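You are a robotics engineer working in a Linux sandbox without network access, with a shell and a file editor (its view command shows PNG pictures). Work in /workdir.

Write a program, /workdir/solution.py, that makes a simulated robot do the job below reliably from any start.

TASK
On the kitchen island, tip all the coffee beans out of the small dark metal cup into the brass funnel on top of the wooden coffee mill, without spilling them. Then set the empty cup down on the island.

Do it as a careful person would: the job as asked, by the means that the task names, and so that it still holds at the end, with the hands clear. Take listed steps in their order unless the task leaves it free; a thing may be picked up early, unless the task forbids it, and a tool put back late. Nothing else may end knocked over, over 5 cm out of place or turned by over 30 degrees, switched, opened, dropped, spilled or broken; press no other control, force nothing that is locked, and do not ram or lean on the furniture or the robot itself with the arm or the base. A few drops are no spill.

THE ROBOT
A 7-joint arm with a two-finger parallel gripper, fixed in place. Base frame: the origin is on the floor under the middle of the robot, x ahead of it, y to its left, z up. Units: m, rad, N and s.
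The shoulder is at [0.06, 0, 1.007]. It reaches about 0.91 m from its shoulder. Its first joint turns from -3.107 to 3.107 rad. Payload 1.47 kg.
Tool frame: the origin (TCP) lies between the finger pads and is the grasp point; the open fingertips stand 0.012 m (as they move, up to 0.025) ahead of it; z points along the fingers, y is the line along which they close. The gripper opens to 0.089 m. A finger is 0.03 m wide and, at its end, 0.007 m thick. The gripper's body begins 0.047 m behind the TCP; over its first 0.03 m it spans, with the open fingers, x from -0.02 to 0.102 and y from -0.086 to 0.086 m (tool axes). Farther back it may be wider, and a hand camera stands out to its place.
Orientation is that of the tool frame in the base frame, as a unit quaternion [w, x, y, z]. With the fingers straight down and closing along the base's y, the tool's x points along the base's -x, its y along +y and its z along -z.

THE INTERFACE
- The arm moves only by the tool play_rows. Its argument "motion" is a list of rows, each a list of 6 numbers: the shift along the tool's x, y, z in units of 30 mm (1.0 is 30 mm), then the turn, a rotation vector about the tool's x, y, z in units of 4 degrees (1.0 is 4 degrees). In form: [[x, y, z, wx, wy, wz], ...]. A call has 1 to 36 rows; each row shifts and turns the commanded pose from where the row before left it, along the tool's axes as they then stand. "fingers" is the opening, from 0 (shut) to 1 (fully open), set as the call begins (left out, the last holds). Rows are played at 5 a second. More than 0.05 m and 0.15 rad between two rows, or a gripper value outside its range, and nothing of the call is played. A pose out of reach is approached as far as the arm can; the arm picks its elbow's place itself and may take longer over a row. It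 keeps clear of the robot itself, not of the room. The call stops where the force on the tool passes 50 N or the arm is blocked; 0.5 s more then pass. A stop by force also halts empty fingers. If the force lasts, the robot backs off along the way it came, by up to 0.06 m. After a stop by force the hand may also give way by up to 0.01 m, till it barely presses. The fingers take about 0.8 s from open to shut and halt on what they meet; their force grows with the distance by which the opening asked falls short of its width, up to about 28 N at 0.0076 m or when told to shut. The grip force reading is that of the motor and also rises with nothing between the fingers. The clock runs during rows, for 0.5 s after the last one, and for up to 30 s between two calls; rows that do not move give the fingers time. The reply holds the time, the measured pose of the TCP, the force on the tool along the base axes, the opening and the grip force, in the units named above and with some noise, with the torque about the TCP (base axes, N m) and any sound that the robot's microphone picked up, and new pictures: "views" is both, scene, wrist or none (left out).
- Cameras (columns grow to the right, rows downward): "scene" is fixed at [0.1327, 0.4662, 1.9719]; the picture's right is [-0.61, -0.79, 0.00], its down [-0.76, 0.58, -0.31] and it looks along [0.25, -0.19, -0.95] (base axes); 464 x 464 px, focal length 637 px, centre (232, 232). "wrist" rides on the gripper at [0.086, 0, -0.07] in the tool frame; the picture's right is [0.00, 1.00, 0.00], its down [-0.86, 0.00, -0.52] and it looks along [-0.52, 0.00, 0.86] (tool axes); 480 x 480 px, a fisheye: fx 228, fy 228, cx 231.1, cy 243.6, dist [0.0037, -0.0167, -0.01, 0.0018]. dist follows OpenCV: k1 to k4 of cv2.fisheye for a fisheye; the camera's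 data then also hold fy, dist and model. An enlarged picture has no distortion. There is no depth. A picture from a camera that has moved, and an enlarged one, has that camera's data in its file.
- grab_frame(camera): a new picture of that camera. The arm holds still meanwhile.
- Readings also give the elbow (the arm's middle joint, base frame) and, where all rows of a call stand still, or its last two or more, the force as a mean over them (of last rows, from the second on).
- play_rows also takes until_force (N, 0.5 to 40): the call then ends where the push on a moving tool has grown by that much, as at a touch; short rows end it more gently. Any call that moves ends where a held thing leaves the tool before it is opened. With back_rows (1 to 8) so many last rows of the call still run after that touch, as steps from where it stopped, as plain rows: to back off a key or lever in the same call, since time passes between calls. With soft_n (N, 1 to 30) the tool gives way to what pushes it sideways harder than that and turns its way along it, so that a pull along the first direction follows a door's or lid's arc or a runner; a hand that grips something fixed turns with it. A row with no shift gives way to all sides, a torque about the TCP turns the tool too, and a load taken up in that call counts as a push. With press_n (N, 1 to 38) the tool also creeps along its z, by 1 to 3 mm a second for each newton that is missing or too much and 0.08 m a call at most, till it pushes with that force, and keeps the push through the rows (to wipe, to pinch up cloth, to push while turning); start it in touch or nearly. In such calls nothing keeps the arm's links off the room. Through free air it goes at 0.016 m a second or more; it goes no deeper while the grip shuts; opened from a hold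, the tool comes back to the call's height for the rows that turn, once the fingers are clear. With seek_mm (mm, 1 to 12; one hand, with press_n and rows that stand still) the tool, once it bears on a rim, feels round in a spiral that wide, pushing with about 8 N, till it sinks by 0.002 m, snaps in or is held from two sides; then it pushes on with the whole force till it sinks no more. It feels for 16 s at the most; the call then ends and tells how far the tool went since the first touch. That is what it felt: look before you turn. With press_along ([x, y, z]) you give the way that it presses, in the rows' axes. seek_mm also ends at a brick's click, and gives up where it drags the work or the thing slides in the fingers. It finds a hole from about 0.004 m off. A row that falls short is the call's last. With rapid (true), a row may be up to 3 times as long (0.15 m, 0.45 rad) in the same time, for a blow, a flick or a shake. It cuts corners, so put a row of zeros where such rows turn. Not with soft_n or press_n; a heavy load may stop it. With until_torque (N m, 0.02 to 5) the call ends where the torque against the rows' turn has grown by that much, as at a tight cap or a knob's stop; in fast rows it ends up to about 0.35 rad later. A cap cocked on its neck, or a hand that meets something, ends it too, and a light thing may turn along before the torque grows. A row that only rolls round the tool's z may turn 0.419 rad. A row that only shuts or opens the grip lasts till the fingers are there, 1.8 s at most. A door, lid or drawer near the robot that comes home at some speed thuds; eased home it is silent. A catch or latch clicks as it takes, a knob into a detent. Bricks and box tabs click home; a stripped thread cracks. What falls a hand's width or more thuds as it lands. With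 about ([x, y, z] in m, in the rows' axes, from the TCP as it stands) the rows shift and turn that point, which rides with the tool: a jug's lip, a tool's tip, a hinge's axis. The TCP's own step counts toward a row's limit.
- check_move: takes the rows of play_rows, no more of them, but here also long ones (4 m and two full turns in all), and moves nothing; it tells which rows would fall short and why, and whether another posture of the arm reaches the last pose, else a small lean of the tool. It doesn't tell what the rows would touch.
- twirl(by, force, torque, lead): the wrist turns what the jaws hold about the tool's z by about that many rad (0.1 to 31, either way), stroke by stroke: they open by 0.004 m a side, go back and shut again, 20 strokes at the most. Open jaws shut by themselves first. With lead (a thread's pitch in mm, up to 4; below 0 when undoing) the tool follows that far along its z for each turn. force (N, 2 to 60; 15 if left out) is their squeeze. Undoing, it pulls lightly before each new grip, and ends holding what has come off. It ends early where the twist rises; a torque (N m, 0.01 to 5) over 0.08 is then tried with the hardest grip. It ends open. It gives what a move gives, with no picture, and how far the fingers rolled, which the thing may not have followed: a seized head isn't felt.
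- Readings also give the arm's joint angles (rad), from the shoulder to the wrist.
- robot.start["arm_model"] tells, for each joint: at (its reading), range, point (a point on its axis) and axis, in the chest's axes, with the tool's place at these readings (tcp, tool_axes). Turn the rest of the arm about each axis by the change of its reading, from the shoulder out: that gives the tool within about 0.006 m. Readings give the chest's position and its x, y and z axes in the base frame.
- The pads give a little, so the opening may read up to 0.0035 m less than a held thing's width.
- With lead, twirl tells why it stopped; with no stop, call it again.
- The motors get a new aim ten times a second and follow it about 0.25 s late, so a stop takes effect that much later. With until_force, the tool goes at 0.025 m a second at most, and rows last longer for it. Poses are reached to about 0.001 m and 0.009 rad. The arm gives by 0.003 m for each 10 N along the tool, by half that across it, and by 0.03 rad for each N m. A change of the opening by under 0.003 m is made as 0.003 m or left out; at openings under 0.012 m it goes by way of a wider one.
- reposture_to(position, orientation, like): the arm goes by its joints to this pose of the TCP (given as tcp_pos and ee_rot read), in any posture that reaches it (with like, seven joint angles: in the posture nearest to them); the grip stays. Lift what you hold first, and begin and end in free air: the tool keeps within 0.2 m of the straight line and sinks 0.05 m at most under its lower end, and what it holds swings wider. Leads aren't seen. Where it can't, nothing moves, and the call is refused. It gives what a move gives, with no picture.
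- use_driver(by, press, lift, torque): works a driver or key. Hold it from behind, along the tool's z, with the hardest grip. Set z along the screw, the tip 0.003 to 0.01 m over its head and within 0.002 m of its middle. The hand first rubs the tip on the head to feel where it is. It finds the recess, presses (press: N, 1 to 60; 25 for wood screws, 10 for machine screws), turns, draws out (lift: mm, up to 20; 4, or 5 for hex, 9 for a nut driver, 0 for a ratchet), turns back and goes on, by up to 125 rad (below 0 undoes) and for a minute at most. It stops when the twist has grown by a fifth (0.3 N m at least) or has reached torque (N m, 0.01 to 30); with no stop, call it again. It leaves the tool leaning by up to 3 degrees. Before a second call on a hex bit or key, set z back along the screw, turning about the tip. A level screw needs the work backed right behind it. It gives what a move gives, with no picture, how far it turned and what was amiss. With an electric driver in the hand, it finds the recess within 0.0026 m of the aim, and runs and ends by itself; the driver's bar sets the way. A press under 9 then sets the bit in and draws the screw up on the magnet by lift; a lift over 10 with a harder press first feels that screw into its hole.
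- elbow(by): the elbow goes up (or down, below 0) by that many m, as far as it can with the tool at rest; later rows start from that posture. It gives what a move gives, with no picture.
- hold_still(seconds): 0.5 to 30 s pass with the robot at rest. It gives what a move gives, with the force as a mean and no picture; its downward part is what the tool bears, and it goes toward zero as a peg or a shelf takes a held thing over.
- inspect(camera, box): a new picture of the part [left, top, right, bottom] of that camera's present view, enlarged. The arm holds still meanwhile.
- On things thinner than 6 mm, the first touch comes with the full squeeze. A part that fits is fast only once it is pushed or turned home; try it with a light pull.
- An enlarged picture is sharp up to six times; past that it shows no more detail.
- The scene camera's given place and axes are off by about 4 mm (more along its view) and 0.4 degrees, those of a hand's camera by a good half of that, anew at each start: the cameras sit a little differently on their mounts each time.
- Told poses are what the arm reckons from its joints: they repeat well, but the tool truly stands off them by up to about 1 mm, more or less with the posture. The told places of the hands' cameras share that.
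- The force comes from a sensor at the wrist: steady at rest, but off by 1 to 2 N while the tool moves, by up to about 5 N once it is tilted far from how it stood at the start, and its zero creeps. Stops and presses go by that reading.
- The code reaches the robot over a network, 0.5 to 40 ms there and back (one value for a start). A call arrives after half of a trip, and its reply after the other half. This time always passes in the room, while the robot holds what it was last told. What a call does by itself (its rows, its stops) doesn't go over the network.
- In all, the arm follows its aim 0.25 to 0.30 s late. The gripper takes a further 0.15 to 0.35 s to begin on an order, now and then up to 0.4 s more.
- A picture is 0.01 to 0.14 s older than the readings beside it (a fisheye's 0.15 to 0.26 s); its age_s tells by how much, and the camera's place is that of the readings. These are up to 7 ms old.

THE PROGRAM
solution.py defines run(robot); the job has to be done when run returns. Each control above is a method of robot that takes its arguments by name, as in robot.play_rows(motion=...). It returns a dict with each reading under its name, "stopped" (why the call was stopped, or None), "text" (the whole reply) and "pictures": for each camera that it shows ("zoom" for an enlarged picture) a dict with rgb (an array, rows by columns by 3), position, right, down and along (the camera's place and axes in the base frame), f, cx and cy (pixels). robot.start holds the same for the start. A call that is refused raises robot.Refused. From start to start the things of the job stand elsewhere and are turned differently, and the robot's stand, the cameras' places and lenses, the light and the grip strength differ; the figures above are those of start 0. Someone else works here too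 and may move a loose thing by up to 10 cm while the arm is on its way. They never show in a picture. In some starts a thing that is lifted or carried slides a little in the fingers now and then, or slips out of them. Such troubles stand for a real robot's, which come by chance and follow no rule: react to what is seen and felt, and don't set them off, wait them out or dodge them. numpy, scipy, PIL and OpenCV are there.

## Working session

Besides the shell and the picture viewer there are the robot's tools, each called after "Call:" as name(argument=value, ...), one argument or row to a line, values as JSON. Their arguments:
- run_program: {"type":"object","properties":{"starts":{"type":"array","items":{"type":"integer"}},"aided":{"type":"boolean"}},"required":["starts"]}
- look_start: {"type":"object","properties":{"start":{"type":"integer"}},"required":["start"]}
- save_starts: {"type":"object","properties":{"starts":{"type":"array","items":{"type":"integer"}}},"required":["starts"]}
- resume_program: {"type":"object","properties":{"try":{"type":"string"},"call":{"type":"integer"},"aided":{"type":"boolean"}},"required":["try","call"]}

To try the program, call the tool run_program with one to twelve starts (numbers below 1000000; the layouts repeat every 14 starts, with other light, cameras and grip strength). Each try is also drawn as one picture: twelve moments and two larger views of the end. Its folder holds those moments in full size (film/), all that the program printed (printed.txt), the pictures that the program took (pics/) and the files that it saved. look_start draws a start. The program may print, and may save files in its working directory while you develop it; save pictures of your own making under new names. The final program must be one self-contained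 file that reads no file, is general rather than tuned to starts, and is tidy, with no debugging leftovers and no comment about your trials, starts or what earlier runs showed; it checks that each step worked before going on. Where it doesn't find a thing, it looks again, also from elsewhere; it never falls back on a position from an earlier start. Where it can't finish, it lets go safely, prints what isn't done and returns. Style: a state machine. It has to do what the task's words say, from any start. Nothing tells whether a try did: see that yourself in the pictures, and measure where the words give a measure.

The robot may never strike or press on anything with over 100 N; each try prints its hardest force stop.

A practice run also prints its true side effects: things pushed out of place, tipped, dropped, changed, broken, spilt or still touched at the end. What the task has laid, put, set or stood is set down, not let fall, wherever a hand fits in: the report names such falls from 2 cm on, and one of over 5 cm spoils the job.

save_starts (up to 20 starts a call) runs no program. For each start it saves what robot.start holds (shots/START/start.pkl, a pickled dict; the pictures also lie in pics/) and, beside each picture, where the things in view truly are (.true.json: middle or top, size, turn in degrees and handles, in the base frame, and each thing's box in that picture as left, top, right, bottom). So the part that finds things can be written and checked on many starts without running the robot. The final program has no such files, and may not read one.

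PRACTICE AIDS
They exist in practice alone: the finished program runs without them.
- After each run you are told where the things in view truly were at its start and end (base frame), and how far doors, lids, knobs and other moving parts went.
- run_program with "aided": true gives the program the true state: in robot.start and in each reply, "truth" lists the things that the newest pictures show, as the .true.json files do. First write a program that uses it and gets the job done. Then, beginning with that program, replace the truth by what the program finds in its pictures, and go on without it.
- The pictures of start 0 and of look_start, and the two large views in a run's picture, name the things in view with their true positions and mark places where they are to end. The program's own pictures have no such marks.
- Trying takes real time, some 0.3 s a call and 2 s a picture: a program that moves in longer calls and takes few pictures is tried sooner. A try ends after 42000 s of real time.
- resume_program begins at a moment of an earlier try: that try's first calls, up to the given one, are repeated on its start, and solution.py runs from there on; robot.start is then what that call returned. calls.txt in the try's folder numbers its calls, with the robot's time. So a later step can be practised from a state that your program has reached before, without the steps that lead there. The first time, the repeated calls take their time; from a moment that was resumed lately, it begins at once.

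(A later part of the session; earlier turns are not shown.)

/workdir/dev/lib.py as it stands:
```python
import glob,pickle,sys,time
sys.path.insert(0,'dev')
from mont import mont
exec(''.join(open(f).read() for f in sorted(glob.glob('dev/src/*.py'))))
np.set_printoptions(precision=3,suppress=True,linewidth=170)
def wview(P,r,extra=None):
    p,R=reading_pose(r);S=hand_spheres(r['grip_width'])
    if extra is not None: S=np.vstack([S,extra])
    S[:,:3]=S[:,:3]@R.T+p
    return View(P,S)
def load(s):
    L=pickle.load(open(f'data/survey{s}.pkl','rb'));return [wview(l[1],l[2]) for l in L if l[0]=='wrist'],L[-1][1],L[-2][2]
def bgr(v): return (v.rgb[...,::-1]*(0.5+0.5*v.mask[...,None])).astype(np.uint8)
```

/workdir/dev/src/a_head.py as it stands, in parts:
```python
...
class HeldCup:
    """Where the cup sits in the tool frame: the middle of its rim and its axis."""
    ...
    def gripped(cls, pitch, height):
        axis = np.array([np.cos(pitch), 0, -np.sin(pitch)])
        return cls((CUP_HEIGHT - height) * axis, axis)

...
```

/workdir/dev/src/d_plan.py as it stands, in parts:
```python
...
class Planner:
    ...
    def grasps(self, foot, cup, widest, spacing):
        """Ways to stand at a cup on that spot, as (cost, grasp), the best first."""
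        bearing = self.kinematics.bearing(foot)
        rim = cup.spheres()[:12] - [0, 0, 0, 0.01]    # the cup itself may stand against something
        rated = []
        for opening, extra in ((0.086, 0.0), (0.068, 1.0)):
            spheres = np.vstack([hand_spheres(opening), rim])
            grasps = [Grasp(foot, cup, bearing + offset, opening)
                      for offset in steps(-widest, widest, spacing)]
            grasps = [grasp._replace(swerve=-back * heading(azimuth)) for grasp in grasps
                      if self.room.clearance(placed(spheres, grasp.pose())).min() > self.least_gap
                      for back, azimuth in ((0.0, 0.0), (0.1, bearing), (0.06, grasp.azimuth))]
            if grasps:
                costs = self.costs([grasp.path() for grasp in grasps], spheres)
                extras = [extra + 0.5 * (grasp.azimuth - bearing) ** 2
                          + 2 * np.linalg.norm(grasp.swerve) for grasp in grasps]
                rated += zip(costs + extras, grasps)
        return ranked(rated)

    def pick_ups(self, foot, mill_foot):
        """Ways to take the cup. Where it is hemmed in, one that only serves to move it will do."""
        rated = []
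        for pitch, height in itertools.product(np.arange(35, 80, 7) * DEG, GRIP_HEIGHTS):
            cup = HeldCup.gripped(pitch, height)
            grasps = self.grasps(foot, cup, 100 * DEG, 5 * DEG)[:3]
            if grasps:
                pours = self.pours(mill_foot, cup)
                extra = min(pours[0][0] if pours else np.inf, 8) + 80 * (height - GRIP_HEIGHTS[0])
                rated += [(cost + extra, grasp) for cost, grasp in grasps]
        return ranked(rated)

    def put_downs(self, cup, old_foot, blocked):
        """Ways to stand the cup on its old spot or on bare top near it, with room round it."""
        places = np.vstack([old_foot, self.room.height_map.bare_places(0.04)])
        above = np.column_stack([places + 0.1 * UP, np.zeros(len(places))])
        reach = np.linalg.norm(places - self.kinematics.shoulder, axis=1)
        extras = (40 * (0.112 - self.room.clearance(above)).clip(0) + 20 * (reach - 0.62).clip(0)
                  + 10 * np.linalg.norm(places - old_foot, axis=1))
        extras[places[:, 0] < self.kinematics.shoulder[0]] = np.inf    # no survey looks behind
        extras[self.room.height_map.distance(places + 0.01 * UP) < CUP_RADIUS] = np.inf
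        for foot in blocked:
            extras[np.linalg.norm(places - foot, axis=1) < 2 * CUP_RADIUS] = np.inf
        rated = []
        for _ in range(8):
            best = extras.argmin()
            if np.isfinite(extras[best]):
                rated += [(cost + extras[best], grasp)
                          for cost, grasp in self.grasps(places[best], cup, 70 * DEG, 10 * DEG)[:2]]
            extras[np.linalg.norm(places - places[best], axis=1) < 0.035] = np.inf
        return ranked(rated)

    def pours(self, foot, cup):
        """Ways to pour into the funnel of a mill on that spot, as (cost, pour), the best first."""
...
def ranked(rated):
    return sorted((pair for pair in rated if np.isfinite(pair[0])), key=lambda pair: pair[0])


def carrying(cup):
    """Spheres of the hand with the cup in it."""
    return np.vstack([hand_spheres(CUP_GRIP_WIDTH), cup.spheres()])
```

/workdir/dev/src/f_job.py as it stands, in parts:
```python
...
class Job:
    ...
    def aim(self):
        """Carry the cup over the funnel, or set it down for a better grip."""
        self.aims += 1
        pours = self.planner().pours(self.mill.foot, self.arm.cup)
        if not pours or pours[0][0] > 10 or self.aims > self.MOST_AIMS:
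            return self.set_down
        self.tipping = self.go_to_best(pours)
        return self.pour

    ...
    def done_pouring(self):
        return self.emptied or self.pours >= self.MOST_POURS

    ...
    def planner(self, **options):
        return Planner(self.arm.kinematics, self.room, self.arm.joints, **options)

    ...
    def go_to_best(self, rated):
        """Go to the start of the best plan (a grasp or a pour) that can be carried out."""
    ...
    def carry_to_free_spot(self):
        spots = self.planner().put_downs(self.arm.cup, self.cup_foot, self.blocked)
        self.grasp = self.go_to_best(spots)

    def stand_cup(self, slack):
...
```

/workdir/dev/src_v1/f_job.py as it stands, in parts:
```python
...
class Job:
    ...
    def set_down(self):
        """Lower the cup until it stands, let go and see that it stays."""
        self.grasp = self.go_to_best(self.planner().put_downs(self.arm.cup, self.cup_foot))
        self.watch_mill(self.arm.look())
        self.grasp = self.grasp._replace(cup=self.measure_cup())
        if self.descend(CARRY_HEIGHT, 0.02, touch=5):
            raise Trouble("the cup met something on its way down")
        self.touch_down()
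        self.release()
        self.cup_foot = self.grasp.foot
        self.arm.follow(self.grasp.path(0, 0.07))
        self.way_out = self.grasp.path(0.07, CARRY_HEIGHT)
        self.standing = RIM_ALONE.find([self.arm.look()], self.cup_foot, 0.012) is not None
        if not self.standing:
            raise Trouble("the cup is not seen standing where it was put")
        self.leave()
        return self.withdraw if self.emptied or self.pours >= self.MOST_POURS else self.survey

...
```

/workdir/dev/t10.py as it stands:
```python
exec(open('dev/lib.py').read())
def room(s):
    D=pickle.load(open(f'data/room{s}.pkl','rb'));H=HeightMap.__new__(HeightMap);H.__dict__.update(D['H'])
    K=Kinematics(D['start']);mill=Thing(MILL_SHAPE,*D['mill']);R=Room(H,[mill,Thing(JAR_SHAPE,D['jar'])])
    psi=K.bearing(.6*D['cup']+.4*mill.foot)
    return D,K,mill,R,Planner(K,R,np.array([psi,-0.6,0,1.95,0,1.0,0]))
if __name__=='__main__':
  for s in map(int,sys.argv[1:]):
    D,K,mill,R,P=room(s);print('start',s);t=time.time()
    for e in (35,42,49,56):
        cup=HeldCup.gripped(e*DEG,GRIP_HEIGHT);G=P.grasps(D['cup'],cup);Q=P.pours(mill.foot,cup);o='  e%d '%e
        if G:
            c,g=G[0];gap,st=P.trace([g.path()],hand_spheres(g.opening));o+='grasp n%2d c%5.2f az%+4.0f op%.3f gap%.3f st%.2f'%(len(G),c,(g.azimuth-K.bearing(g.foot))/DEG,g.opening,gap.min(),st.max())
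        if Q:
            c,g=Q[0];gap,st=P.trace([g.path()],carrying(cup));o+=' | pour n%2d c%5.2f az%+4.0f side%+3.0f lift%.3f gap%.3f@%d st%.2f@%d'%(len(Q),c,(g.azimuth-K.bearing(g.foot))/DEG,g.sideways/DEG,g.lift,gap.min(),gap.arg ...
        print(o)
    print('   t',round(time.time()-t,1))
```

```bash
cd /workdir && cat dev/src/e_arm.py && cat dev/t12.py && cat dev/t32.py
```

```text
# ---------------------------------------------------------------------------- moving

class Trouble(Exception):
    """A step did not go as planned."""


class Arm:
    """Moves the robot along poses and takes its pictures."""

    ROW_UNITS = np.array([0.03] * 3 + [4 * DEG] * 3)
    STILL = [[0.0] * 6]

    def __init__(self, robot):
        self.robot, self.reading = robot, robot.start
        self.kinematics = Kinematics(robot.start)
        self.camera_error = np.zeros(3)    # of the hand's camera, in the tool frame
        self.cup = None                    # the cup in the fingers

    @property
    def pose(self):
        return reading_pose(self.reading)

    @property
    def joints(self):
        return np.array(self.reading["joint angles"])

    @property
    def opening(self):
        return self.reading["grip_width"]

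    def spheres(self):
        return carrying(self.cup) if self.cup else hand_spheres(self.opening)

    def grips_cup(self):
        return 2 * CUP_FOOT_RADIUS - 0.004 < self.opening < 2 * CUP_RADIUS + 0.005

    def rows(self, poses):
        poses = [self.pose] + poses
        return [(np.r_[(p1 - p0) @ r0, turn_between(r0, r1)] / self.ROW_UNITS).tolist()
                for (p0, r0), (p1, r1) in zip(poses, poses[1:])]

    def can_follow(self, path):
        """Whether the robot itself holds the path to be in reach."""
        picks = np.unique(np.linspace(0, len(path) - 1, 30).round().astype(int))
        reply = self.robot.check_move(motion=self.rows([path[i] for i in picks]))
        return "every row is in reach" in reply["text"]

    def follow(self, path, step=0.025, angle=5 * DEG, touch=None):
        """Go along a path. With touch (N), stop at a push that great and tell if there was one."""
        poses = subdivide([self.pose] + path, step, angle)
        options = {"until_force": touch} if touch else {}
        for first in range(0, len(poses), 30):
            part = poses[first:first + 30]
            self.reading = self.robot.play_rows(motion=self.rows(part), **options)
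            if self.cup and not self.grips_cup():
                self.cup = None
                raise Trouble("the cup slipped from the fingers, which may have spilt beans")
            if self.reading["stopped"]:
                if touch:
                    return True
                raise Trouble(f"the arm was stopped: {self.reading['stopped']}")
            position, rot = self.pose
            if (np.linalg.norm(position - part[-1][0]) > 0.008
                    or np.linalg.norm(turn_between(rot, part[-1][1])) > 4 * DEG):
                raise Trouble("the arm fell short of its aim")
        return False

    def set_fingers(self, opening):
        self.reading = self.robot.play_rows(motion=self.STILL * 3, fingers=opening / FULL_OPENING)

    def rest(self, seconds):
        self.reading = self.robot.hold_still(seconds=seconds)

    def glide(self, joints):
        """Go to a posture along the way that the joints would take by turning evenly."""
        way = np.linspace(self.joints, joints, 20)[1:]
        self.follow([self.kinematics.pose(posture) for posture in way], 0.04, 7 * DEG)

    def swing(self, joints):
        """Go to a posture by the joints, or glide there if the robot refuses."""
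        position, rot = self.kinematics.pose(joints)
        x, y, z, w = Rotation.from_matrix(rot).as_quat().tolist()
        try:
            self.reading = self.robot.reposture_to(
                position=position.tolist(), orientation=[w, x, y, z], like=list(map(float, joints)))
        except self.robot.Refused:
            self.glide(joints)

    def snap(self, camera="wrist"):
        self.reading = self.robot.play_rows(motion=self.STILL, views=camera)
        return self.reading

    def calibrate(self, readings):
        """Correct the place of the hand's camera by pictures taken with the fingers open."""
        self.camera_error = find_camera_error(
            [View(r["pictures"]["wrist"]).seen_from(reading_pose(r)) for r in readings])

    def wrist_view(self, reading, spheres):
        picture, pose = reading["pictures"]["wrist"], reading_pose(reading)
        return View(picture, placed(spheres, pose), pose[1] @ self.camera_error)

    def look(self):
        """A new view from the hand's camera, with the hand and what it holds masked out."""
        return self.wrist_view(self.snap(), self.spheres())

    def look_at_hand(self):
        """A new view from the hand's camera, in the tool frame. Only the palm can hide the cup."""
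        hand = hand_spheres(self.opening)
        palm = hand[(hand[:, 2] < -0.055) & (np.abs(hand[:, 1]) < 0.041)]
        return self.wrist_view(self.snap(), palm).seen_from(self.pose)

    def look_at_scene(self):
        """A new view from the scene camera, with the arm masked out."""
        picture = self.snap("scene")["pictures"]["scene"]
        links = self.kinematics.link_spheres(self.joints[None])[0]
        return View(picture, np.vstack([placed(self.spheres(), self.pose), links]))
exec(open('dev/t10.py').read().split("if __name__")[0])
def desc(P,K,c,g):
    gap,st=P.trace([g.path()],hand_spheres(g.opening))
    return 'c%5.2f e%2.0f h%.3f az%+4.0f op%.3f sw%.1f gap%.3f st%.2f'%(c,g.cup.pitch/DEG,.06-g.cup.rim@g.cup.axis,(g.azimuth-K.bearing(g.foot))/DEG,g.opening,np.linalg.norm(g.swerve),gap.min(),st.max())
for s in map(int,sys.argv[1:]):
    D,K,mill,R,P=room(s);t=time.time()
    G=P.pick_ups(D['cup'],mill.foot);t1=time.time()-t
    if not G: print(s,'NONE');continue
    Q=P.pours(mill.foot,G[0][1].cup)
    U=P.put_downs(G[0][1].cup,D['cup'],[])
    print('%2d'%s,desc(P,K,*G[0]),'| pour %s |'%(round(Q[0][0],1) if Q else None),desc(P,K,*U[0]),(U[0][1].foot-D['cup'])[:2],'%.1f %.1f'%(t1,time.time()-t-t1))
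    if not Q: print('    then',desc(P,K,*P.pick_ups(U[0][1].foot,mill.foot)[0]))
exec(open('dev/t10.py').read().split("if __name__")[0])
from multiprocessing import Pool
def job(s):
    D,K,mill,R,P=room(s);P.least_gap=0.0;out=['room %d'%s]
    for h in (0.036,0.040,0.045,0.051,0.062):
        o='  h%.3f'%h
        for e in (35,42,49,56,63,70,77):
            G=P.grasps(D['cup'],HeldCup.gripped(e*DEG,h),100*DEG,5*DEG)
            if G:
                c,g=G[0];gap,st=P.trace([g.path()],hand_spheres(g.opening));o+=' |e%d c%4.1f g%2.0f%s'%(e,c,gap.min()*1e3,'n' if g.opening<.07 else ' ')
            else: o+=' |e%d     -     '%e
        out.append(o)
    return '\n'.join(out)
if __name__=='__main__':
    with Pool(2) as p:
        for o in p.imap(job,map(int,sys.argv[1:])): print(o,flush=True)
```

```bash
cd /workdir && cat dev/src/b_see.py
```

```text
# ---------------------------------------------------------------------------- seeing

class View:
    """A picture with its camera, and a mask of the pixels that nothing of ours hides."""

    def __init__(self, picture, hidden_by=(), camera_error=0.0):
        self.data = picture
        self.rgb = np.asarray(picture["rgb"], np.float32)
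        self.position = np.asarray(picture["position"], float) + camera_error
        self.axes = np.column_stack([picture[k] for k in ("right", "down", "along")])
        self.fisheye = picture.get("model") == "fisheye"
        self.mask = np.ones(self.rgb.shape[:2], np.uint8)
        if self.fisheye:
            size = len(self.mask)
            self.mask[:] = 0
            cv2.circle(self.mask, (size // 2, size // 2), int(0.475 * size), 1, -1)
        for *middle, radius in hidden_by:
            self._hide(np.array(middle), radius + 0.005)

    def _hide(self, middle, radius):
        distance = np.linalg.norm(middle - self.position)
        ray = (middle - self.position) / distance
        if distance < 1.3 * radius or ray @ self.axes[:, 2] < 0.1:
            return
        across = np.linalg.svd(ray[None])[2][1:]
        around = heading(np.arange(16) * np.pi / 8)[:, :2] @ across
        outline = middle + around * distance * np.tan(np.arcsin(radius / distance))
        self.fill(self.mask, outline, 0)

    def fill(self, image, outline, value):
        """Paint the convex hull of the points, as this camera sees it, into an image."""
        pixels = self.project(outline).clip(-2000, 2000).round().astype(np.int32)
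        cv2.fillConvexPoly(image, cv2.convexHull(pixels), value)

    def without(self, things, margin):
        """The same view with these things masked, too."""
        view = copy.copy(self)
        view.mask = self.mask.copy()
        for thing in things:
            for outline in thing.outlines(margin):
                view.fill(view.mask, outline, 0)
        return view

    def seen_from(self, pose):
        """The same view in the frame of that pose."""
        view = copy.copy(self)
        view.position, view.axes = (self.position - pose[0]) @ pose[1], pose[1].T @ self.axes
        return view

    def project(self, points):
        x, y, z = np.moveaxis((points - self.position) @ self.axes, -1, 0)
        if self.fisheye:
            off_axis = np.hypot(x, y) + 1e-12
            angle = np.minimum(np.arctan2(off_axis, z), 1.45)
            scale = angle * np.polyval([*self.data["dist"][::-1], 1], angle ** 2) / off_axis
        else:
            scale = 1 / np.maximum(z, 1e-6)
        f = self.data["f"]
        return np.stack([self.data["cx"] + f * x * scale,
                         self.data["cy"] + self.data.get("fy", f) * y * scale], -1)

    def sample(self, points):
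        """Colours at a 2-D array of points, and which of the points are in sight."""
        pixels = self.project(points).astype(np.float32)
        return (cv2.remap(self.rgb, pixels, None, cv2.INTER_CUBIC).clip(0, 255),
                cv2.remap(self.mask, pixels, None, cv2.INTER_NEAREST).astype(np.float32))


def grid(middle, reach, cell, axes=np.eye(3)):
    """Square of points round the middle, in the plane of the first two axes."""
    ticks = cell * np.arange(-round(reach / cell), round(reach / cell) + 1)
    return middle + ticks[None, :, None] * axes[:, 0] + ticks[:, None, None] * axes[:, 1]


def disc_mean(image, radius):
    """Mean over a disc of that many pixels round each pixel."""
    ticks = np.arange(-int(radius), int(radius) + 1)
    kernel = (np.hypot(ticks[:, None], ticks) <= radius).astype(np.float32)
    return cv2.filter2D(image.astype(np.float32), -1, kernel / kernel.sum())


def shares(rgb):
    """Green and blue as shares of red."""
    red = rgb[..., 0] + 4
    return (rgb[..., 1] + 2) / red, (rgb[..., 2] + 1) / red


def looks_dark(rgb):
    return rgb.max(-1) < 75


def looks_brass(rgb):
    green, blue = shares(rgb)
    return (green > 0.25) & (green < 0.8) & (blue < 0.36 * green + 0.06) & (rgb[..., 0] > 20)


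def looks_grain(rgb):
    green, blue = shares(rgb)
    return (np.abs(green - 0.88) < 0.13) & (np.abs(blue / green - 0.76) < 0.11) & (rgb[..., 0] > 60)


def looks_handle(rgb):
    green, blue = shares(rgb)
    return (green > 0.38) & (green < 0.72) & (blue > green - 0.27) & (rgb[..., 0] > 45)


class Rim:
    """A kind of round vessel: its rim, and the look of what is seen inside that."""

    def __init__(self, radius, height, inside, least, brighter_outside=False, depth=0.0,
                 worth=lambda share: share):
        self.radius, self.height, self.inside, self.least = radius, height, inside, least
        self.brighter_outside, self.depth = brighter_outside, depth
        self.worth = worth    # what it counts that such a share of the inside has the look

    def evidence(self, view, points, cell):
        """Maps over the points: edge along the rim, rim in sight, inside look, inside in sight."""
        rgb, seen = view.sample(points)
        smooth = cv2.GaussianBlur(np.log(rgb + 20), (0, 0), 0.8)
        if self.brighter_outside:
            smooth = smooth.mean(2)[..., None]
        slope_y, slope_x = np.gradient(smooth, axis=(0, 1))
        edge, sight = np.zeros_like(seen), np.zeros_like(seen)
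        spokes = heading(np.arange(36) * 10 * DEG).astype(np.float32)
        for c, s, _ in spokes:
            outward, sideways = c * slope_x + s * slope_y, c * slope_y - s * slope_x
            if not self.brighter_outside:
                outward = np.abs(outward)
            strength = np.tanh((outward - np.abs(sideways)).max(2).clip(0) / 0.15) * seen
            shift = np.array([[1, 0, c * self.radius / cell], [0, 1, s * self.radius / cell]])
            moved = cv2.warpAffine(cv2.merge([strength, seen]), shift, seen.shape,
                                   flags=cv2.INTER_LINEAR | cv2.WARP_INVERSE_MAP)
            edge += moved[..., 0] / len(spokes)
            sight += moved[..., 1] / len(spokes)
        if self.depth:
            rgb, seen = view.sample(points - self.depth * UP)
        inner = 0.8 * self.radius / cell
        return np.array([edge, sight, disc_mean(self.inside(rgb) * seen, inner),
                         disc_mean(seen, inner)])

    def search(self, views, middle, reach, cell, axes=np.eye(3)):
        """Best middle for the rim within reach of the given one, in its plane, and its score."""
        points = grid(middle, reach + self.radius + 3 * cell, cell, axes)
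        edge, sight, look, inner = sum(self.evidence(view, points, cell) for view in views)
        floor = 0.35 * len(views)
        score = edge / np.maximum(sight, floor) * self.worth(look / np.maximum(inner, floor))
        score[np.linalg.norm(points - middle, axis=-1) > reach] = 0
        best = np.unravel_index(score.argmax(), score.shape)
        return points[best], float(score[best])

    def in_sight(self, view, foot):
        """Whether a view looks down on most of the rim of a vessel that stands on foot."""
        middle = foot + self.height * UP
        rim = middle + self.radius * heading(np.arange(24) * 15 * DEG)
        return unit(view.position - middle)[2] > 0.45 and view.sample(rim[None])[1].mean() > 0.8

    def find(self, views, near, reach):
        """Foot of such a vessel standing on the island within reach of near, or None."""
        middle = np.array([near[0], near[1], ISLAND_Z + self.height])
        distance = min(np.linalg.norm(view.position - middle) for view in views)
        middle, _ = self.search(views, middle, reach, np.clip(distance / 170, 0.0015, 0.003))
        middle, score = self.search(views, middle, 0.005, np.clip(distance / 200, 0.001, 0.002))
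        return middle - self.height * UP if score > self.least else None


CUP = Rim(CUP_RADIUS - 0.0018, CUP_HEIGHT, looks_dark, 0.62, brighter_outside=True)
FUNNEL = Rim(FUNNEL_RADIUS - 0.001, FUNNEL_HEIGHT, looks_brass, 0.47,
             worth=lambda share: np.minimum(share / 0.5, 1))
RIM_ALONE = Rim(CUP.radius, CUP_HEIGHT, lambda rgb: 1, 0.45, brighter_outside=True)
JAR = Rim(JAR_RADIUS - 0.001, JAR_HEIGHT, looks_grain, 0.19, depth=JAR_HEIGHT - JAR_FILL,
          worth=lambda share: share ** 3)


def find_mill(views, near, reach):
    """The mill, by its funnel and the handle of its crank, or None."""
    foot = FUNNEL.find(views, near, reach)
    if foot is None:
        return None
    yaws = np.arange(0, 360, 2) * DEG
    along = heading(yaws)[:, None]
    points = foot + CRANK_HEIGHT * UP + np.linspace(*CRANK_REACH, 8)[:, None] * along
    score = sight = 0
    for view in views:
        rgb, seen = view.sample(points)
        across = 0.016 * unit(np.cross(points - view.position, along))
        sides = np.array([view.sample(points + across)[0], view.sample(points - across)[0]])
        contrast = np.abs(np.log((sides + 20) / (rgb + 20))).max(-1).min(0)
        score = score + (looks_handle(rgb) * np.tanh(contrast / 0.3) * seen).mean(1)
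        sight = sight + seen.mean(1)
    score = score / np.maximum(sight, 0.35 * len(views))
    score = ndimage.gaussian_filter1d(score, 1.5, mode="wrap")
    return Thing(MILL_SHAPE, foot, yaws[score.argmax()]) if score.max() > 0.38 else None


def find_camera_error(views):
    """How far the hand's camera is off its told place, by where the open fingertips appear.

    The views are in the tool frame. Their median keeps the fingers and blurs all else.
    """
    size = 20
    corner = np.kron([[-2, 1], [1, 0]], np.ones((size, size), np.float32))
    tips, seen = FINGERTIP * [[1, -1, 1], [1, 1, 1]], []
    for tip in tips:
        points = grid(tip, 0.02, 0.00025, np.column_stack([[0, np.sign(tip[1]), 0], UP]))
        grey = np.median([view.sample(points)[0].max(2) for view in views], 0).clip(40, 110)
        fit = cv2.filter2D(grey, -1, corner)[size:-size, size:-size]
        seen.append(points[size:-size, size:-size][np.unravel_index(fit.argmax(), fit.shape)])
    told, scale = views[0].position, 2 * FINGERTIP[1] / (seen[1][1] - seen[0][1])
    error = tips.mean(0) - scale * (np.mean(seen, 0) - told) - told
    plausible = np.linalg.norm(error) < 0.016 and abs(seen[1][2] - seen[0][2]) < 0.003
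    return error if plausible else np.zeros(3)


def find_held_cup(view, cup):
    """A cup that was gripped thus as it sits now, or None. The view is in the tool frame."""
    grey = cv2.GaussianBlur(np.log(view.rgb.mean(2) + 40), (0, 0), 0.8)
    around = heading(np.arange(60) * 6 * DEG)

    def scores(changes, width):
        """How well the rim's inner edge shows after each slide (in the cup's axes) and tilt."""
        rims = cup.rim + changes[:, :3] @ cup.axes.T
        spokes = around @ (turn(changes[:, 3:] * [0, 1, 0]) @ cup.axes).swapaxes(1, 2)
        inner, outer = (view.project(rims[:, None] + radius * spokes).astype(np.float32)
                        for radius in (CUP_MOUTH - width, CUP_MOUTH + width))
        rise = cv2.remap(grey, outer, None, cv2.INTER_LINEAR) - cv2.remap(
            grey, inner, None, cv2.INTER_LINEAR)
        seen = cv2.remap(view.mask, outer, None, cv2.INTER_NEAREST)
        edge = (np.tanh(rise.clip(0) / 0.3) * seen).sum(1) / np.maximum(seen.sum(1), 40)
        return edge - 0.02 * ((changes / [0.015, 0.002, 0.03, 8 * DEG]) ** 2).sum(1)

    changes = np.array(list(itertools.product(
        steps(-0.016, 0.016, 0.001), steps(-0.002, 0.002, 0.001), steps(-0.034, 0.04, 0.002),
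        steps(-12 * DEG, 24 * DEG, 6 * DEG))))
    rated = np.concatenate([scores(part, 0.0009) for part in np.array_split(changes, 10)])
    nudges = np.array(list(itertools.product(np.linspace(-1, 1, 7), repeat=4)))
    for scale in (1, 0.6, 0.4, 0.25, 0.15):
        changes = changes[rated.argmax()] + scale * nudges * [0.0015, 0.001, 0.003, 6 * DEG]
        rated = scores(changes, 0.0004)
    *slide, tilt = changes[rated.argmax()]
    if rated.max() < 0.3:
        return None
    return HeldCup((cup.rim + cup.axes @ slide) * [1, 0, 1], turn([0, tilt, 0]) @ cup.axis)


def bean_area(view, cup):
    """Area of what is bean-dark on the bottom of a held cup. The view is in the tool frame."""
    cell = 0.0005
    bottom = cup.rim - (CUP_HEIGHT - 0.005) * cup.axis
    points = grid(bottom, 0.035, cell, cup.axes)
    grey = cv2.GaussianBlur(view.sample(points)[0].mean(2), (0, 0), 2)
    share = (cup.rim - view.position) @ cup.axis / ((bottom - view.position) @ cup.axis)
    in_mouth = view.position + share * (points - view.position)
    grey = grey[(np.linalg.norm(points - bottom, axis=-1) < CUP_MOUTH)
                & (np.linalg.norm(in_mouth - cup.rim, axis=-1) < CUP_MOUTH - 0.001)]
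    return (grey < max(0.14 * np.median(grey), 6)).sum() * cell ** 2 if len(grey) else np.inf
```

```bash
cd /workdir && cat dev/src/c_room.py; cat dev/debug.py; cat dev/t31.py
```

```text
# ---------------------------------------------------------------------------- the room

class FlatView:
    """A view laid out on the island's plane, where a change of height is a mere scaling."""

    CELL, REACH, WORST = 0.003, 0.6, 0.25

    def __init__(self, view, middle):
        points = grid(middle, self.REACH, self.CELL)
        self.corner, self.camera = points[0, 0, :2], view.position
        rgb, seen = view.sample(points)
        red, green, blue = np.moveaxis(np.log(rgb + 12), -1, 0)
        grey = (red + green + blue) / 3
        self.features = cv2.merge([0.6 * (red - blue), 1.2 * green - 0.6 * (red + blue), grey / 4,
                                   2.5 * (grey - cv2.GaussianBlur(grey, (0, 0), 3))])
        self.seen = seen > 0
        self.features[~self.seen] = 1e3
        self.heights = None

    def mapping(self, z):
        """Scale and offset that lead from (x, y) at that height to this picture's pixels."""
        gain = (self.camera[2] - ISLAND_Z) / (self.camera[2] - z)
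        return gain / self.CELL, (self.camera[:2] * (1 - gain) - self.corner) / self.CELL

    def match(self, others):
        """Set the height of what each pixel shows, by sweeping a level plane through the room."""
        gains = np.r_[np.arange(0.34, 0.97, 0.03), np.arange(0.97, 1.6, 0.015),
                      1.6 * 1.025 ** np.arange(30)]
        levels = self.camera[2] - (self.camera[2] - ISLAND_Z) / gains
        costs = np.empty((*self.seen.shape, len(levels)), np.float32)
        for index, z in enumerate(levels):
            scale, offset = self.mapping(z)
            misfits = []
            for other in others:
                other_scale, other_offset = other.mapping(z)
                ratio = other_scale / scale
                warped = rescale(other.features, ratio, other_offset - ratio * offset,
                                 len(self.seen), cv2.INTER_LINEAR, 1e3)
                misfit = cv2.transform(cv2.absdiff(warped, self.features), np.ones((1, 4)))
                misfit = np.where(self.seen, np.minimum(misfit, self.WORST), self.WORST)
                misfits.append(cv2.blur(misfit, (3, 3)))
            costs[..., index] = np.sort(misfits, 0)[:(len(others) + 1) // 2].mean(0)
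        best = smoothed(costs).argmin(2)
        cost = cv2.blur(np.take_along_axis(costs, best[..., None], 2)[..., 0], (5, 5))
        self.heights = np.where(self.seen & (cost < 0.7 * self.WORST), levels[best], np.nan)


def rescale(image, scale, offset, size, method, outside):
    """Square picture whose pixel p is the image's pixel scale * p + offset."""
    matrix = np.array([[scale, 0, offset[0]], [0, scale, offset[1]]])
    return cv2.warpAffine(image, matrix, (size, size), flags=method | cv2.WARP_INVERSE_MAP,
                          borderValue=(outside,) * 4)


def smoothed(costs, slope=0.03, jump=0.5):
    """Semi-global matching: the costs gathered along rows and columns, both ways."""
    total = np.zeros_like(costs)
    for source, target in ((costs, total), (costs.swapaxes(0, 1), total.swapaxes(0, 1))):
        for way in (1, -1):
            running = source[::way][0].copy()
            for line, line_total in zip(source[::way], target[::way]):
                running -= running.min(1, keepdims=True)
                best = np.minimum(running, jump)
                np.minimum(best[:, 1:], running[:, :-1] + slope, out=best[:, 1:])
                np.minimum(best[:, :-1], running[:, 1:] + slope, out=best[:, :-1])
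                running = best + line
                line_total += running
    return total


def stereo(views, middle):
    """The views laid flat, each matched against its five nearest neighbours."""
    flats = [FlatView(view, middle) for view in views]
    for flat in flats:
        flat.match(sorted(flats, key=lambda f: np.linalg.norm(f.camera - flat.camera))[1:6])
    return flats


class HeightMap:
    """What stands on the island round a middle, by the votes of matched views."""

    CELL, REACH = 0.005, 0.45
    SEEN_TOP, TALL, TOP = 0.33, 0.22, 0.55    # a tall thing not seen to end may reach the top

    def __init__(self, flats, middle):
        self.points = grid(middle, self.REACH, self.CELL)
        levels = np.arange(0, self.SEEN_TOP, self.CELL)
        through, on, behind = np.zeros((3, len(levels), *self.points.shape[:2]), np.uint8)
        level_with_island = 0
        for flat, (index, level) in itertools.product(flats, enumerate(levels)):
            scale, offset = flat.mapping(ISLAND_Z + level)
            above = ISLAND_Z + level - rescale(
                flat.heights, scale * self.CELL, scale * self.points[0, 0, :2] + offset,
                len(self.points), cv2.INTER_NEAREST, np.nan)
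            through[index] += above > 0.002
            on[index] += (above <= 0.002) & (above > -0.02)
            behind[index] += above <= -0.02
            if index == 0:
                level_with_island += np.abs(above) < 0.012
        solid = (on + behind >= 3) & ((through < 2) | (through <= on))
        solid = ndimage.binary_opening(solid, np.ones((1, 3, 3)))
        self.heights = (solid * levels[:, None, None]).max(0)
        ends = ((through >= 3) & (levels[:, None, None] > self.heights + 0.01)).any(0)
        self.heights[(self.heights > self.TALL) & ~ends] = self.TOP
        self.heights[self.heights < 0.012] = 0
        self.bare = (level_with_island >= 3) & (self.heights == 0)
        levels = np.arange(0, self.TOP + 0.1, self.CELL)
        empty = (levels[:, None, None] > self.heights) | (self.heights == 0)
        self.field = self.CELL * (ndimage.distance_transform_edt(empty) - 0.5).astype(np.float32)

    def distance(self, points):
        cells = np.moveaxis((points - self.points[0, 0]) / self.CELL, -1, 0)[::-1]
        return ndimage.map_coordinates(self.field, cells, order=1, cval=1.0)

    def bare_places(self, radius):
        """Points of the island with nothing but bare top within the radius."""
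        return self.points[::4, ::4][disc_mean(self.bare, radius / self.CELL)[::4, ::4] > 0.97]


class Room:
    """All that the arm has to keep clear of."""

    def __init__(self, height_map, things):
        self.height_map, self.things = height_map, things

    def shift(self, by):
        """Move it all, to make up for an error of the survey that a closer look has shown."""
        self.height_map.points = self.height_map.points + by
        for thing in self.things:
            thing.foot = thing.foot + by

    def clearance(self, spheres):
        """Gap of each sphere. The island's height is known so well that it needs less of one."""
        points = spheres[..., :3]
        gap = np.minimum(self.height_map.distance(points), points[..., 2] - ISLAND_Z + 0.012)
        for thing in self.things:
            near = np.linalg.norm(points - thing.foot - 0.1 * UP, axis=-1) < 0.25
            gap[near] = np.minimum(gap[near], thing.distance(points[near]))
        return gap - spheres[..., 3]


def map_room(views, mill, cup_foot, cup_held):
    """The room round the mill and the cup. Stereo does not see glass, so a jar is sought, too."""
    middle = (mill.foot + cup_foot) / 2
    known = [mill] if cup_held else [mill, Thing(CUP_SHAPE, cup_foot)]
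    height_map = HeightMap(stereo([view.without(known, 0.008) for view in views], middle), middle)
    jar_foot = JAR.find([view.without([mill], 0.003) for view in views], cup_foot, 0.3)
    return Room(height_map, [mill] + ([] if jar_foot is None else [Thing(JAR_SHAPE, jar_foot)]))


# ---- debugging hooks (development build only)
import pickle, time
np.set_printoptions(precision=3, suppress=True, linewidth=170)
LOG = []
def _wrap(cls, name, after):
    f = getattr(cls, name)
    def g(self, *a, **k):
        r = f(self, *a, **k); after(self, r, *a, **k); return r
    g.__name__ = name
    setattr(cls, name, g)
_out = open('debug.txt', 'w')
def dbg(*a): print(*a, file=_out, flush=True)
def _state(name):
    f = getattr(Job, name)
    def g(self):
        dbg('==', name, 't', self.arm.reading['t'], 'q', self.arm.joints); return f(self)
    g.__name__ = name
    setattr(Job, name, g)
for _n in 'prepare survey approach grip lift aim pour check_empty set_down withdraw recover give_up'.split(): _state(_n)
def _truth(reading):
    return {t['name']: t for t in reading.get('truth', [])}
def _best(self, plan, rated):
    K = self.arm.kinematics; i = [p is plan for _, p in rated].index(True)
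    sp = hand_spheres(plan.opening) if isinstance(plan, Grasp) else carrying(plan.cup)
    gap, st = self.planner().trace([plan.path()], sp)
    dbg('   plan', type(plan).__name__, 'rank', i, 'cost %.2f foot' % rated[i][0], plan.foot, 'e %.0f rim %.3f az %+.0f' % (plan.cup.pitch / DEG, plan.cup.rim @ plan.cup.axis, (plan.azimuth - K.bearing(plan.foot)) / DEG), plan[3:], 'gap %.3f strain %.2f' % (gap.min(), st.max()))
_wrap(Job, 'go_to_best', _best)
_follow = Arm.follow
def _f(self, path, *a, **k):
    q = self.joints[None]
    for p, r in subdivide([self.pose] + path, 0.02, 0.08): q, _ = self.kinematics.step(q, p[None], r[None])
    try: return _follow(self, path, *a, **k)
    finally:
        d = np.abs(q[0] - self.joints).max(); r = self.reading
        if d > 0.1 or r['stopped']: dbg('   follow dq %.2f' % d, 'pred', q[0], 'got', self.joints, r['stopped'], r['force'], r['tcp_pos'])
Arm.follow = _f
_cf = Arm.can_follow
def _c(self, path):
    ok = _cf(self, path)
    if not ok:
        picks = np.unique(np.linspace(0, len(path) - 1, 30).round().astype(int))
        dbg('   refused', self.robot.check_move(motion=self.rows([path[i] for i in picks]))['text'][:260])
    return ok
Arm.can_follow = _c
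_search = Rim.search
def _s(self, *a, **k):
    r = _search(self, *a, **k); self.last = r; return r
Rim.search = _s
def _find(self, r, views, near, reach):
    name = {id(CUP): 'cup', id(FUNNEL): 'funnel', id(JAR): 'jar', id(RIM_ALONE): 'rim'}[id(self)]
    dbg('   find', name, len(views), 'fish' if views[0].fisheye else 'scene', None if r is None else r[:2].round(4).tolist(), 'score %.2f' % self.last[1])
_wrap(Rim, 'find', _find)
_fh = find_held_cup
def find_held_cup(view, cup):
    r = _fh(view, cup); dbg('   held', None if r is None else ((r.rim - cup.rim) @ cup.axes * 1000).round(1), 'depth', None if r is None else '%.4f pitch %.1f' % (r.rim @ r.axis, r.pitch / DEG)); return r
_ba = bean_area
def bean_area(view, cup):
    r = _ba(view, cup); dbg('   beans mm2 %.0f' % (r * 1e6)); return r
def _hand(self, view): LOG.append(('hand', self.reading, self.cup.rim, self.cup.axis, JOB.pours))
_wrap(Arm, 'calibrate', lambda self, *a: dbg('   camera error', self.camera_error * 1000))
_wrap(Arm, 'look_at_hand', _hand)
def run(robot):
    global JOB
    JOB = Job(robot)
    try: JOB.run()
    finally: pickle.dump(LOG, open('log.pkl', 'wb'))
# before/after close-ups round the mill from the scene camera
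exec(open('dev/lib.py').read())
import re,json
ims=[]
for run in sys.argv[1:]:
    fs=sorted(glob.glob(run+'/film/*.png'));a,b=cv2.imread(fs[0]),cv2.imread(fs[-1])
    J=json.load(open(run+'/pics/000_scene.json'));J['rgb']=a
    v=View(J);k=a.shape[0]/464
    try: m=re.findall(r'find funnel \d+ \w+ \[(.*?)\]',open(run+'/debug.txt').read())[-1]
    except Exception:
        v=View(dict(J,rgb=cv2.imread(run+'/pics/000_scene.png')[...,::-1]));al=v.axes[:,2]
        m=','.join(map(str,FUNNEL.find([v],v.position+al*(ISLAND_Z-v.position[2])/al[2],0.5)[:2]))
    c=(v.project(np.array([*map(float,m.split(',')),0.98]))*k+[120,0]).astype(int);h=int(110*k)
    b=cv2.copyMakeBorder(b,h,h,h,h,cv2.BORDER_CONSTANT)[c[1]:c[1]+2*h,c[0]:c[0]+2*h]
    b=cv2.resize(b,(480,480),interpolation=cv2.INTER_CUBIC);b=(255*(b/255.)**0.7).astype(np.uint8)
    cv2.putText(b,run[5:],(5,20),0,0.6,(0,0,255),2);ims.append(b)
cv2.imwrite('dev/m.png',mont(ims,4))
```

```bash
cd /workdir && cp -r dev/src dev/src_v3 && python3 - <<'E'
import re
p='dev/src/d_plan.py';s=open(p).read()
s=s.replace("""                extra = min(pours[0][0] if pours else np.inf, 8) + 80 * (height - GRIP_HEIGHTS[0])
""","""                extra = min(best_cost(pours), 8) + 250 * (height - GRIP_HEIGHTS[0])
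""")
s=s.replace("""    def put_downs(self, cup, old_foot, blocked):
        \"\"\"Ways to stand the cup on its old spot or on bare top near it, with room round it.\"\"\"
""","""    def put_downs(self, cup, old_foot, blocked, take_again):
        \"\"\"Ways to stand the cup on its old spot or on bare top near it, with room round it.\"\"\"
""")
s=s.replace("""        rated = []
        for _ in range(8):
            best = extras.argmin()
            if np.isfinite(extras[best]):
                rated += [(cost + extras[best], grasp)
                          for cost, grasp in self.grasps(places[best], cup, 70 * DEG, 10 * DEG)[:2]]
            extras[np.linalg.norm(places - places[best], axis=1) < 0.035] = np.inf
        return ranked(rated)
""","""        rated = []
        for _ in range(8):
            place, extra = places[extras.argmin()], extras.min()
            if not np.isfinite(extra):
                break
            if take_again:
                good_grip = HeldCup.gripped(45 * DEG, GRIP_HEIGHTS[0])
                extra += min(best_cost(self.grasps(place, good_grip, 70 * DEG, 10 * DEG)), 8)
            rated += [(cost + extra, grasp)
                      for cost, grasp in self.grasps(place, cup, 70 * DEG, 10 * DEG)[:2]]
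            extras[np.linalg.norm(places - place, axis=1) < 0.035] = np.inf
        return ranked(rated)
""")
s=s.replace("""def carrying(cup):""","""def best_cost(rated):
    return min((cost for cost, _ in rated), default=np.inf)


def carrying(cup):""")
open(p,'w').write(s)
p='dev/src/f_job.py';s=open(p).read()
s=s.replace("""        if not pours or pours[0][0] > 10 or self.aims > self.MOST_AIMS:""","""        if best_cost(pours) > 10 or self.aims > self.MOST_AIMS:""")
s=s.replace("""        spots = self.planner().put_downs(self.arm.cup, self.cup_foot, self.blocked)
        self.grasp = self.go_to_best(spots)
""","""        self.grasp = self.go_to_best(self.planner().put_downs(
            self.arm.cup, self.cup_foot, self.blocked, take_again=not self.done_pouring()))
""")
open(p,'w').write(s)
p='dev/t12.py';s=open(p).read()
s=s.replace("D['cup'],[])","D['cup'],[],not Q)")
open(p,'w').write(s)
E
sh dev/build.sh debug; cat dev/lib.py; nproc; (OMP_NUM_THREADS=1 timeout 550 python3 dev/t12.py 0 1 2 3 4 5 6 > /tmp/a.txt 2>&1 & OMP_NUM_THREADS=1 timeout 550 python3 dev/t12.py 7 8 9 10 11 12 13 > /tmp/b.txt 2>&1; wait); cat /tmp/a.txt /tmp/b.txt
```

```text
1346 solution.py
import glob,pickle,sys,time
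sys.path.insert(0,'dev')
from mont import mont
exec(''.join(open(f).read() for f in sorted(glob.glob('dev/src/*.py'))))
np.set_printoptions(precision=3,suppress=True,linewidth=170)
def wview(P,r,extra=None):
    p,R=reading_pose(r);S=hand_spheres(r['grip_width'])
    if extra is not None: S=np.vstack([S,extra])
    S[:,:3]=S[:,:3]@R.T+p
    return View(P,S)
def load(s):
    L=pickle.load(open(f'data/survey{s}.pkl','rb'));return [wview(l[1],l[2]) for l in L if l[0]=='wrist'],L[-1][1],L[-2][2]
def bgr(v): return (v.rgb[...,::-1]*(0.5+0.5*v.mask[...,None])).astype(np.uint8)
2
 0 c13.60 e77 h0.040 az +80 op0.086 sw0.1 gap0.007 st0.33 | pour None | c 2.93 e77 h0.040 az  +0 op0.086 sw0.0 gap0.036 st0.00 [-0.045 -0.117] 1.2 2.8
    then c 3.90 e49 h0.040 az  +0 op0.086 sw0.0 gap0.030 st0.00
 1 c 8.31 e49 h0.040 az +45 op0.068 sw0.0 gap0.011 st0.34 | pour 3.9 | c 1.19 e49 h0.040 az  +0 op0.086 sw0.0 gap0.032 st0.00 [-0.053 -0.064] 7.6 2.0
 2 c 4.69 e49 h0.040 az -30 op0.086 sw0.0 gap0.025 st0.44 | pour 3.6 | c 1.78 e49 h0.040 az  +0 op0.086 sw0.0 gap0.029 st0.00 [-0.08   0.087] 13.2 1.7
 3 c 7.90 e49 h0.040 az -25 op0.068 sw0.0 gap0.011 st0.39 | pour 3.7 | c 2.08 e49 h0.040 az -10 op0.086 sw0.0 gap0.025 st0.05 [-0.071 -0.04 ] 7.2 1.6
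 4 c11.94 e49 h0.040 az +30 op0.068 sw0.1 gap0.004 st0.17 | pour 4.0 | c 2.08 e49 h0.040 az  +0 op0.086 sw0.0 gap0.030 st0.00 [-0.009 -0.089] 4.2 1.7
 5 c 4.76 e49 h0.040 az -20 op0.086 sw0.1 gap0.024 st0.23 | pour 3.8 | c 1.73 e49 h0.040 az  +0 op0.086 sw0.0 gap0.033 st0.00 [-0.075 -0.023] 10.4 2.0
 6 c 3.90 e49 h0.040 az  +0 op0.086 sw0.0 gap0.033 st0.00 | pour 3.7 | c 1.90 e49 h0.040 az +10 op0.086 sw0.0 gap0.028 st0.15 [-0.07  -0.039] 12.2 1.9
 7 c 5.53 e35 h0.040 az  +0 op0.086 sw0.0 gap0.015 st0.00 | pour 3.9 | c 2.38 e35 h0.040 az  +0 op0.086 sw0.0 gap0.015 st0.00 [0. 0.] 13.1 2.0
 8 c 4.41 e35 h0.040 az  +0 op0.086 sw0.0 gap0.020 st0.00 | pour 3.6 | c 1.70 e35 h0.040 az  +0 op0.086 sw0.0 gap0.020 st0.00 [0. 0.] 13.4 2.0
 9 c 4.01 e49 h0.040 az -10 op0.086 sw0.0 gap0.028 st0.02 | pour 3.7 | c 1.28 e49 h0.040 az -10 op0.086 sw0.0 gap0.028 st0.02 [0. 0.] 13.5 1.9
10 c 4.26 e49 h0.040 az +20 op0.086 sw0.0 gap0.032 st0.29 | pour 3.7 | c 1.56 e49 h0.040 az +20 op0.086 sw0.0 gap0.032 st0.29 [0. 0.] 12.7 1.5
11 c17.94 e70 h0.062 az -25 op0.086 sw0.1 gap0.007 st0.09 | pour None | c 3.63 e70 h0.062 az  +0 op0.086 sw0.0 gap0.033 st0.00 [-0.118 -0.168] 1.4 3.2
    then c 4.50 e49 h0.040 az  +0 op0.086 sw0.0 gap0.022 st0.00
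12 c 7.50 e56 h0.040 az -10 op0.068 sw0.0 gap0.012 st0.01 | pour 4.1 | c 2.64 e56 h0.040 az +50 op0.086 sw0.0 gap0.029 st0.32 [-0.077 -0.013] 11.1 1.5
13 c 4.21 e49 h0.040 az  -5 op0.086 sw0.0 gap0.030 st0.01 | pour 3.9 | c 2.03 e49 h0.040 az -10 op0.086 sw0.0 gap0.030 st0.05 [0. 0.] 12.0 1.6
```

```bash
cd /workdir && cat runs/*/printed.txt 2>/dev/null | grep -E "^(prepare|survey|approach|grip|lift|aim|pour|check_empty|set_down|withdraw|recover|give_up|Not done)" | cut -c1-110 | sort | uniq -c | sort -rn | head -30; ls runs | tail -30
```

```text
     12 set_down: the mill is no longer where it was
      9 set_down: the cup did not come down on the island's top
      8 survey: the mill or the cup was not found
      7 Not done: the cup was not seen to be emptied into the funnel.
      5 approach: the mill is no longer where it was
      4 lift: the cup slipped from the fingers
      3 grip_width: 0.0
      3 give_up: the cup did not come down on the island's top
      3 approach: the cup is no longer where it was
      3 approach: no plan is within reach and clear of other things
      3 Not done: the cup was not seen standing on the island at the end.
      2 pour: the cup has slid too far in the fingers for this pour
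      2 lift: the cup slipped from the fingers, which may have spilt beans
      2 grip_width: 0.0888
      2 grip_width: 0.0887
      1 pour: the funnel is no longer where it was
      1 gripped [0.2442, 0.4936, 0.9333] 0.0541 27.7 [1.4, 1.6, 1.1]
      1 gripped [0.244, 0.4933, 0.9403] 0.0548 27.8 [1.0, 1.6, 1.0]
      1 gripped [0.2438, 0.4934, 0.9515] 0.0548 27.8 [0.8, 1.3, 0.8]
      1 gripped [0.2438, 0.4934, 0.9515] 0.0548 27.5 [1.1, 1.3, 1.0]
      1 grip_width: 0.0541
      1 give_up: no free way was found
020_start1
020_start2
020_start3
020_start4
020_start5
020_start6
021_start1
021_start21
021_start22
021_start23
021_start24
021_start25
021_start26
021_start27
022_start28
022_start29
022_start30
022_start31
022_start32
022_start33
022_start34
022_start35
022_start36
022_start39
022_start40
022_start42
023_start40
024_start40
025_start40
026_start40
```

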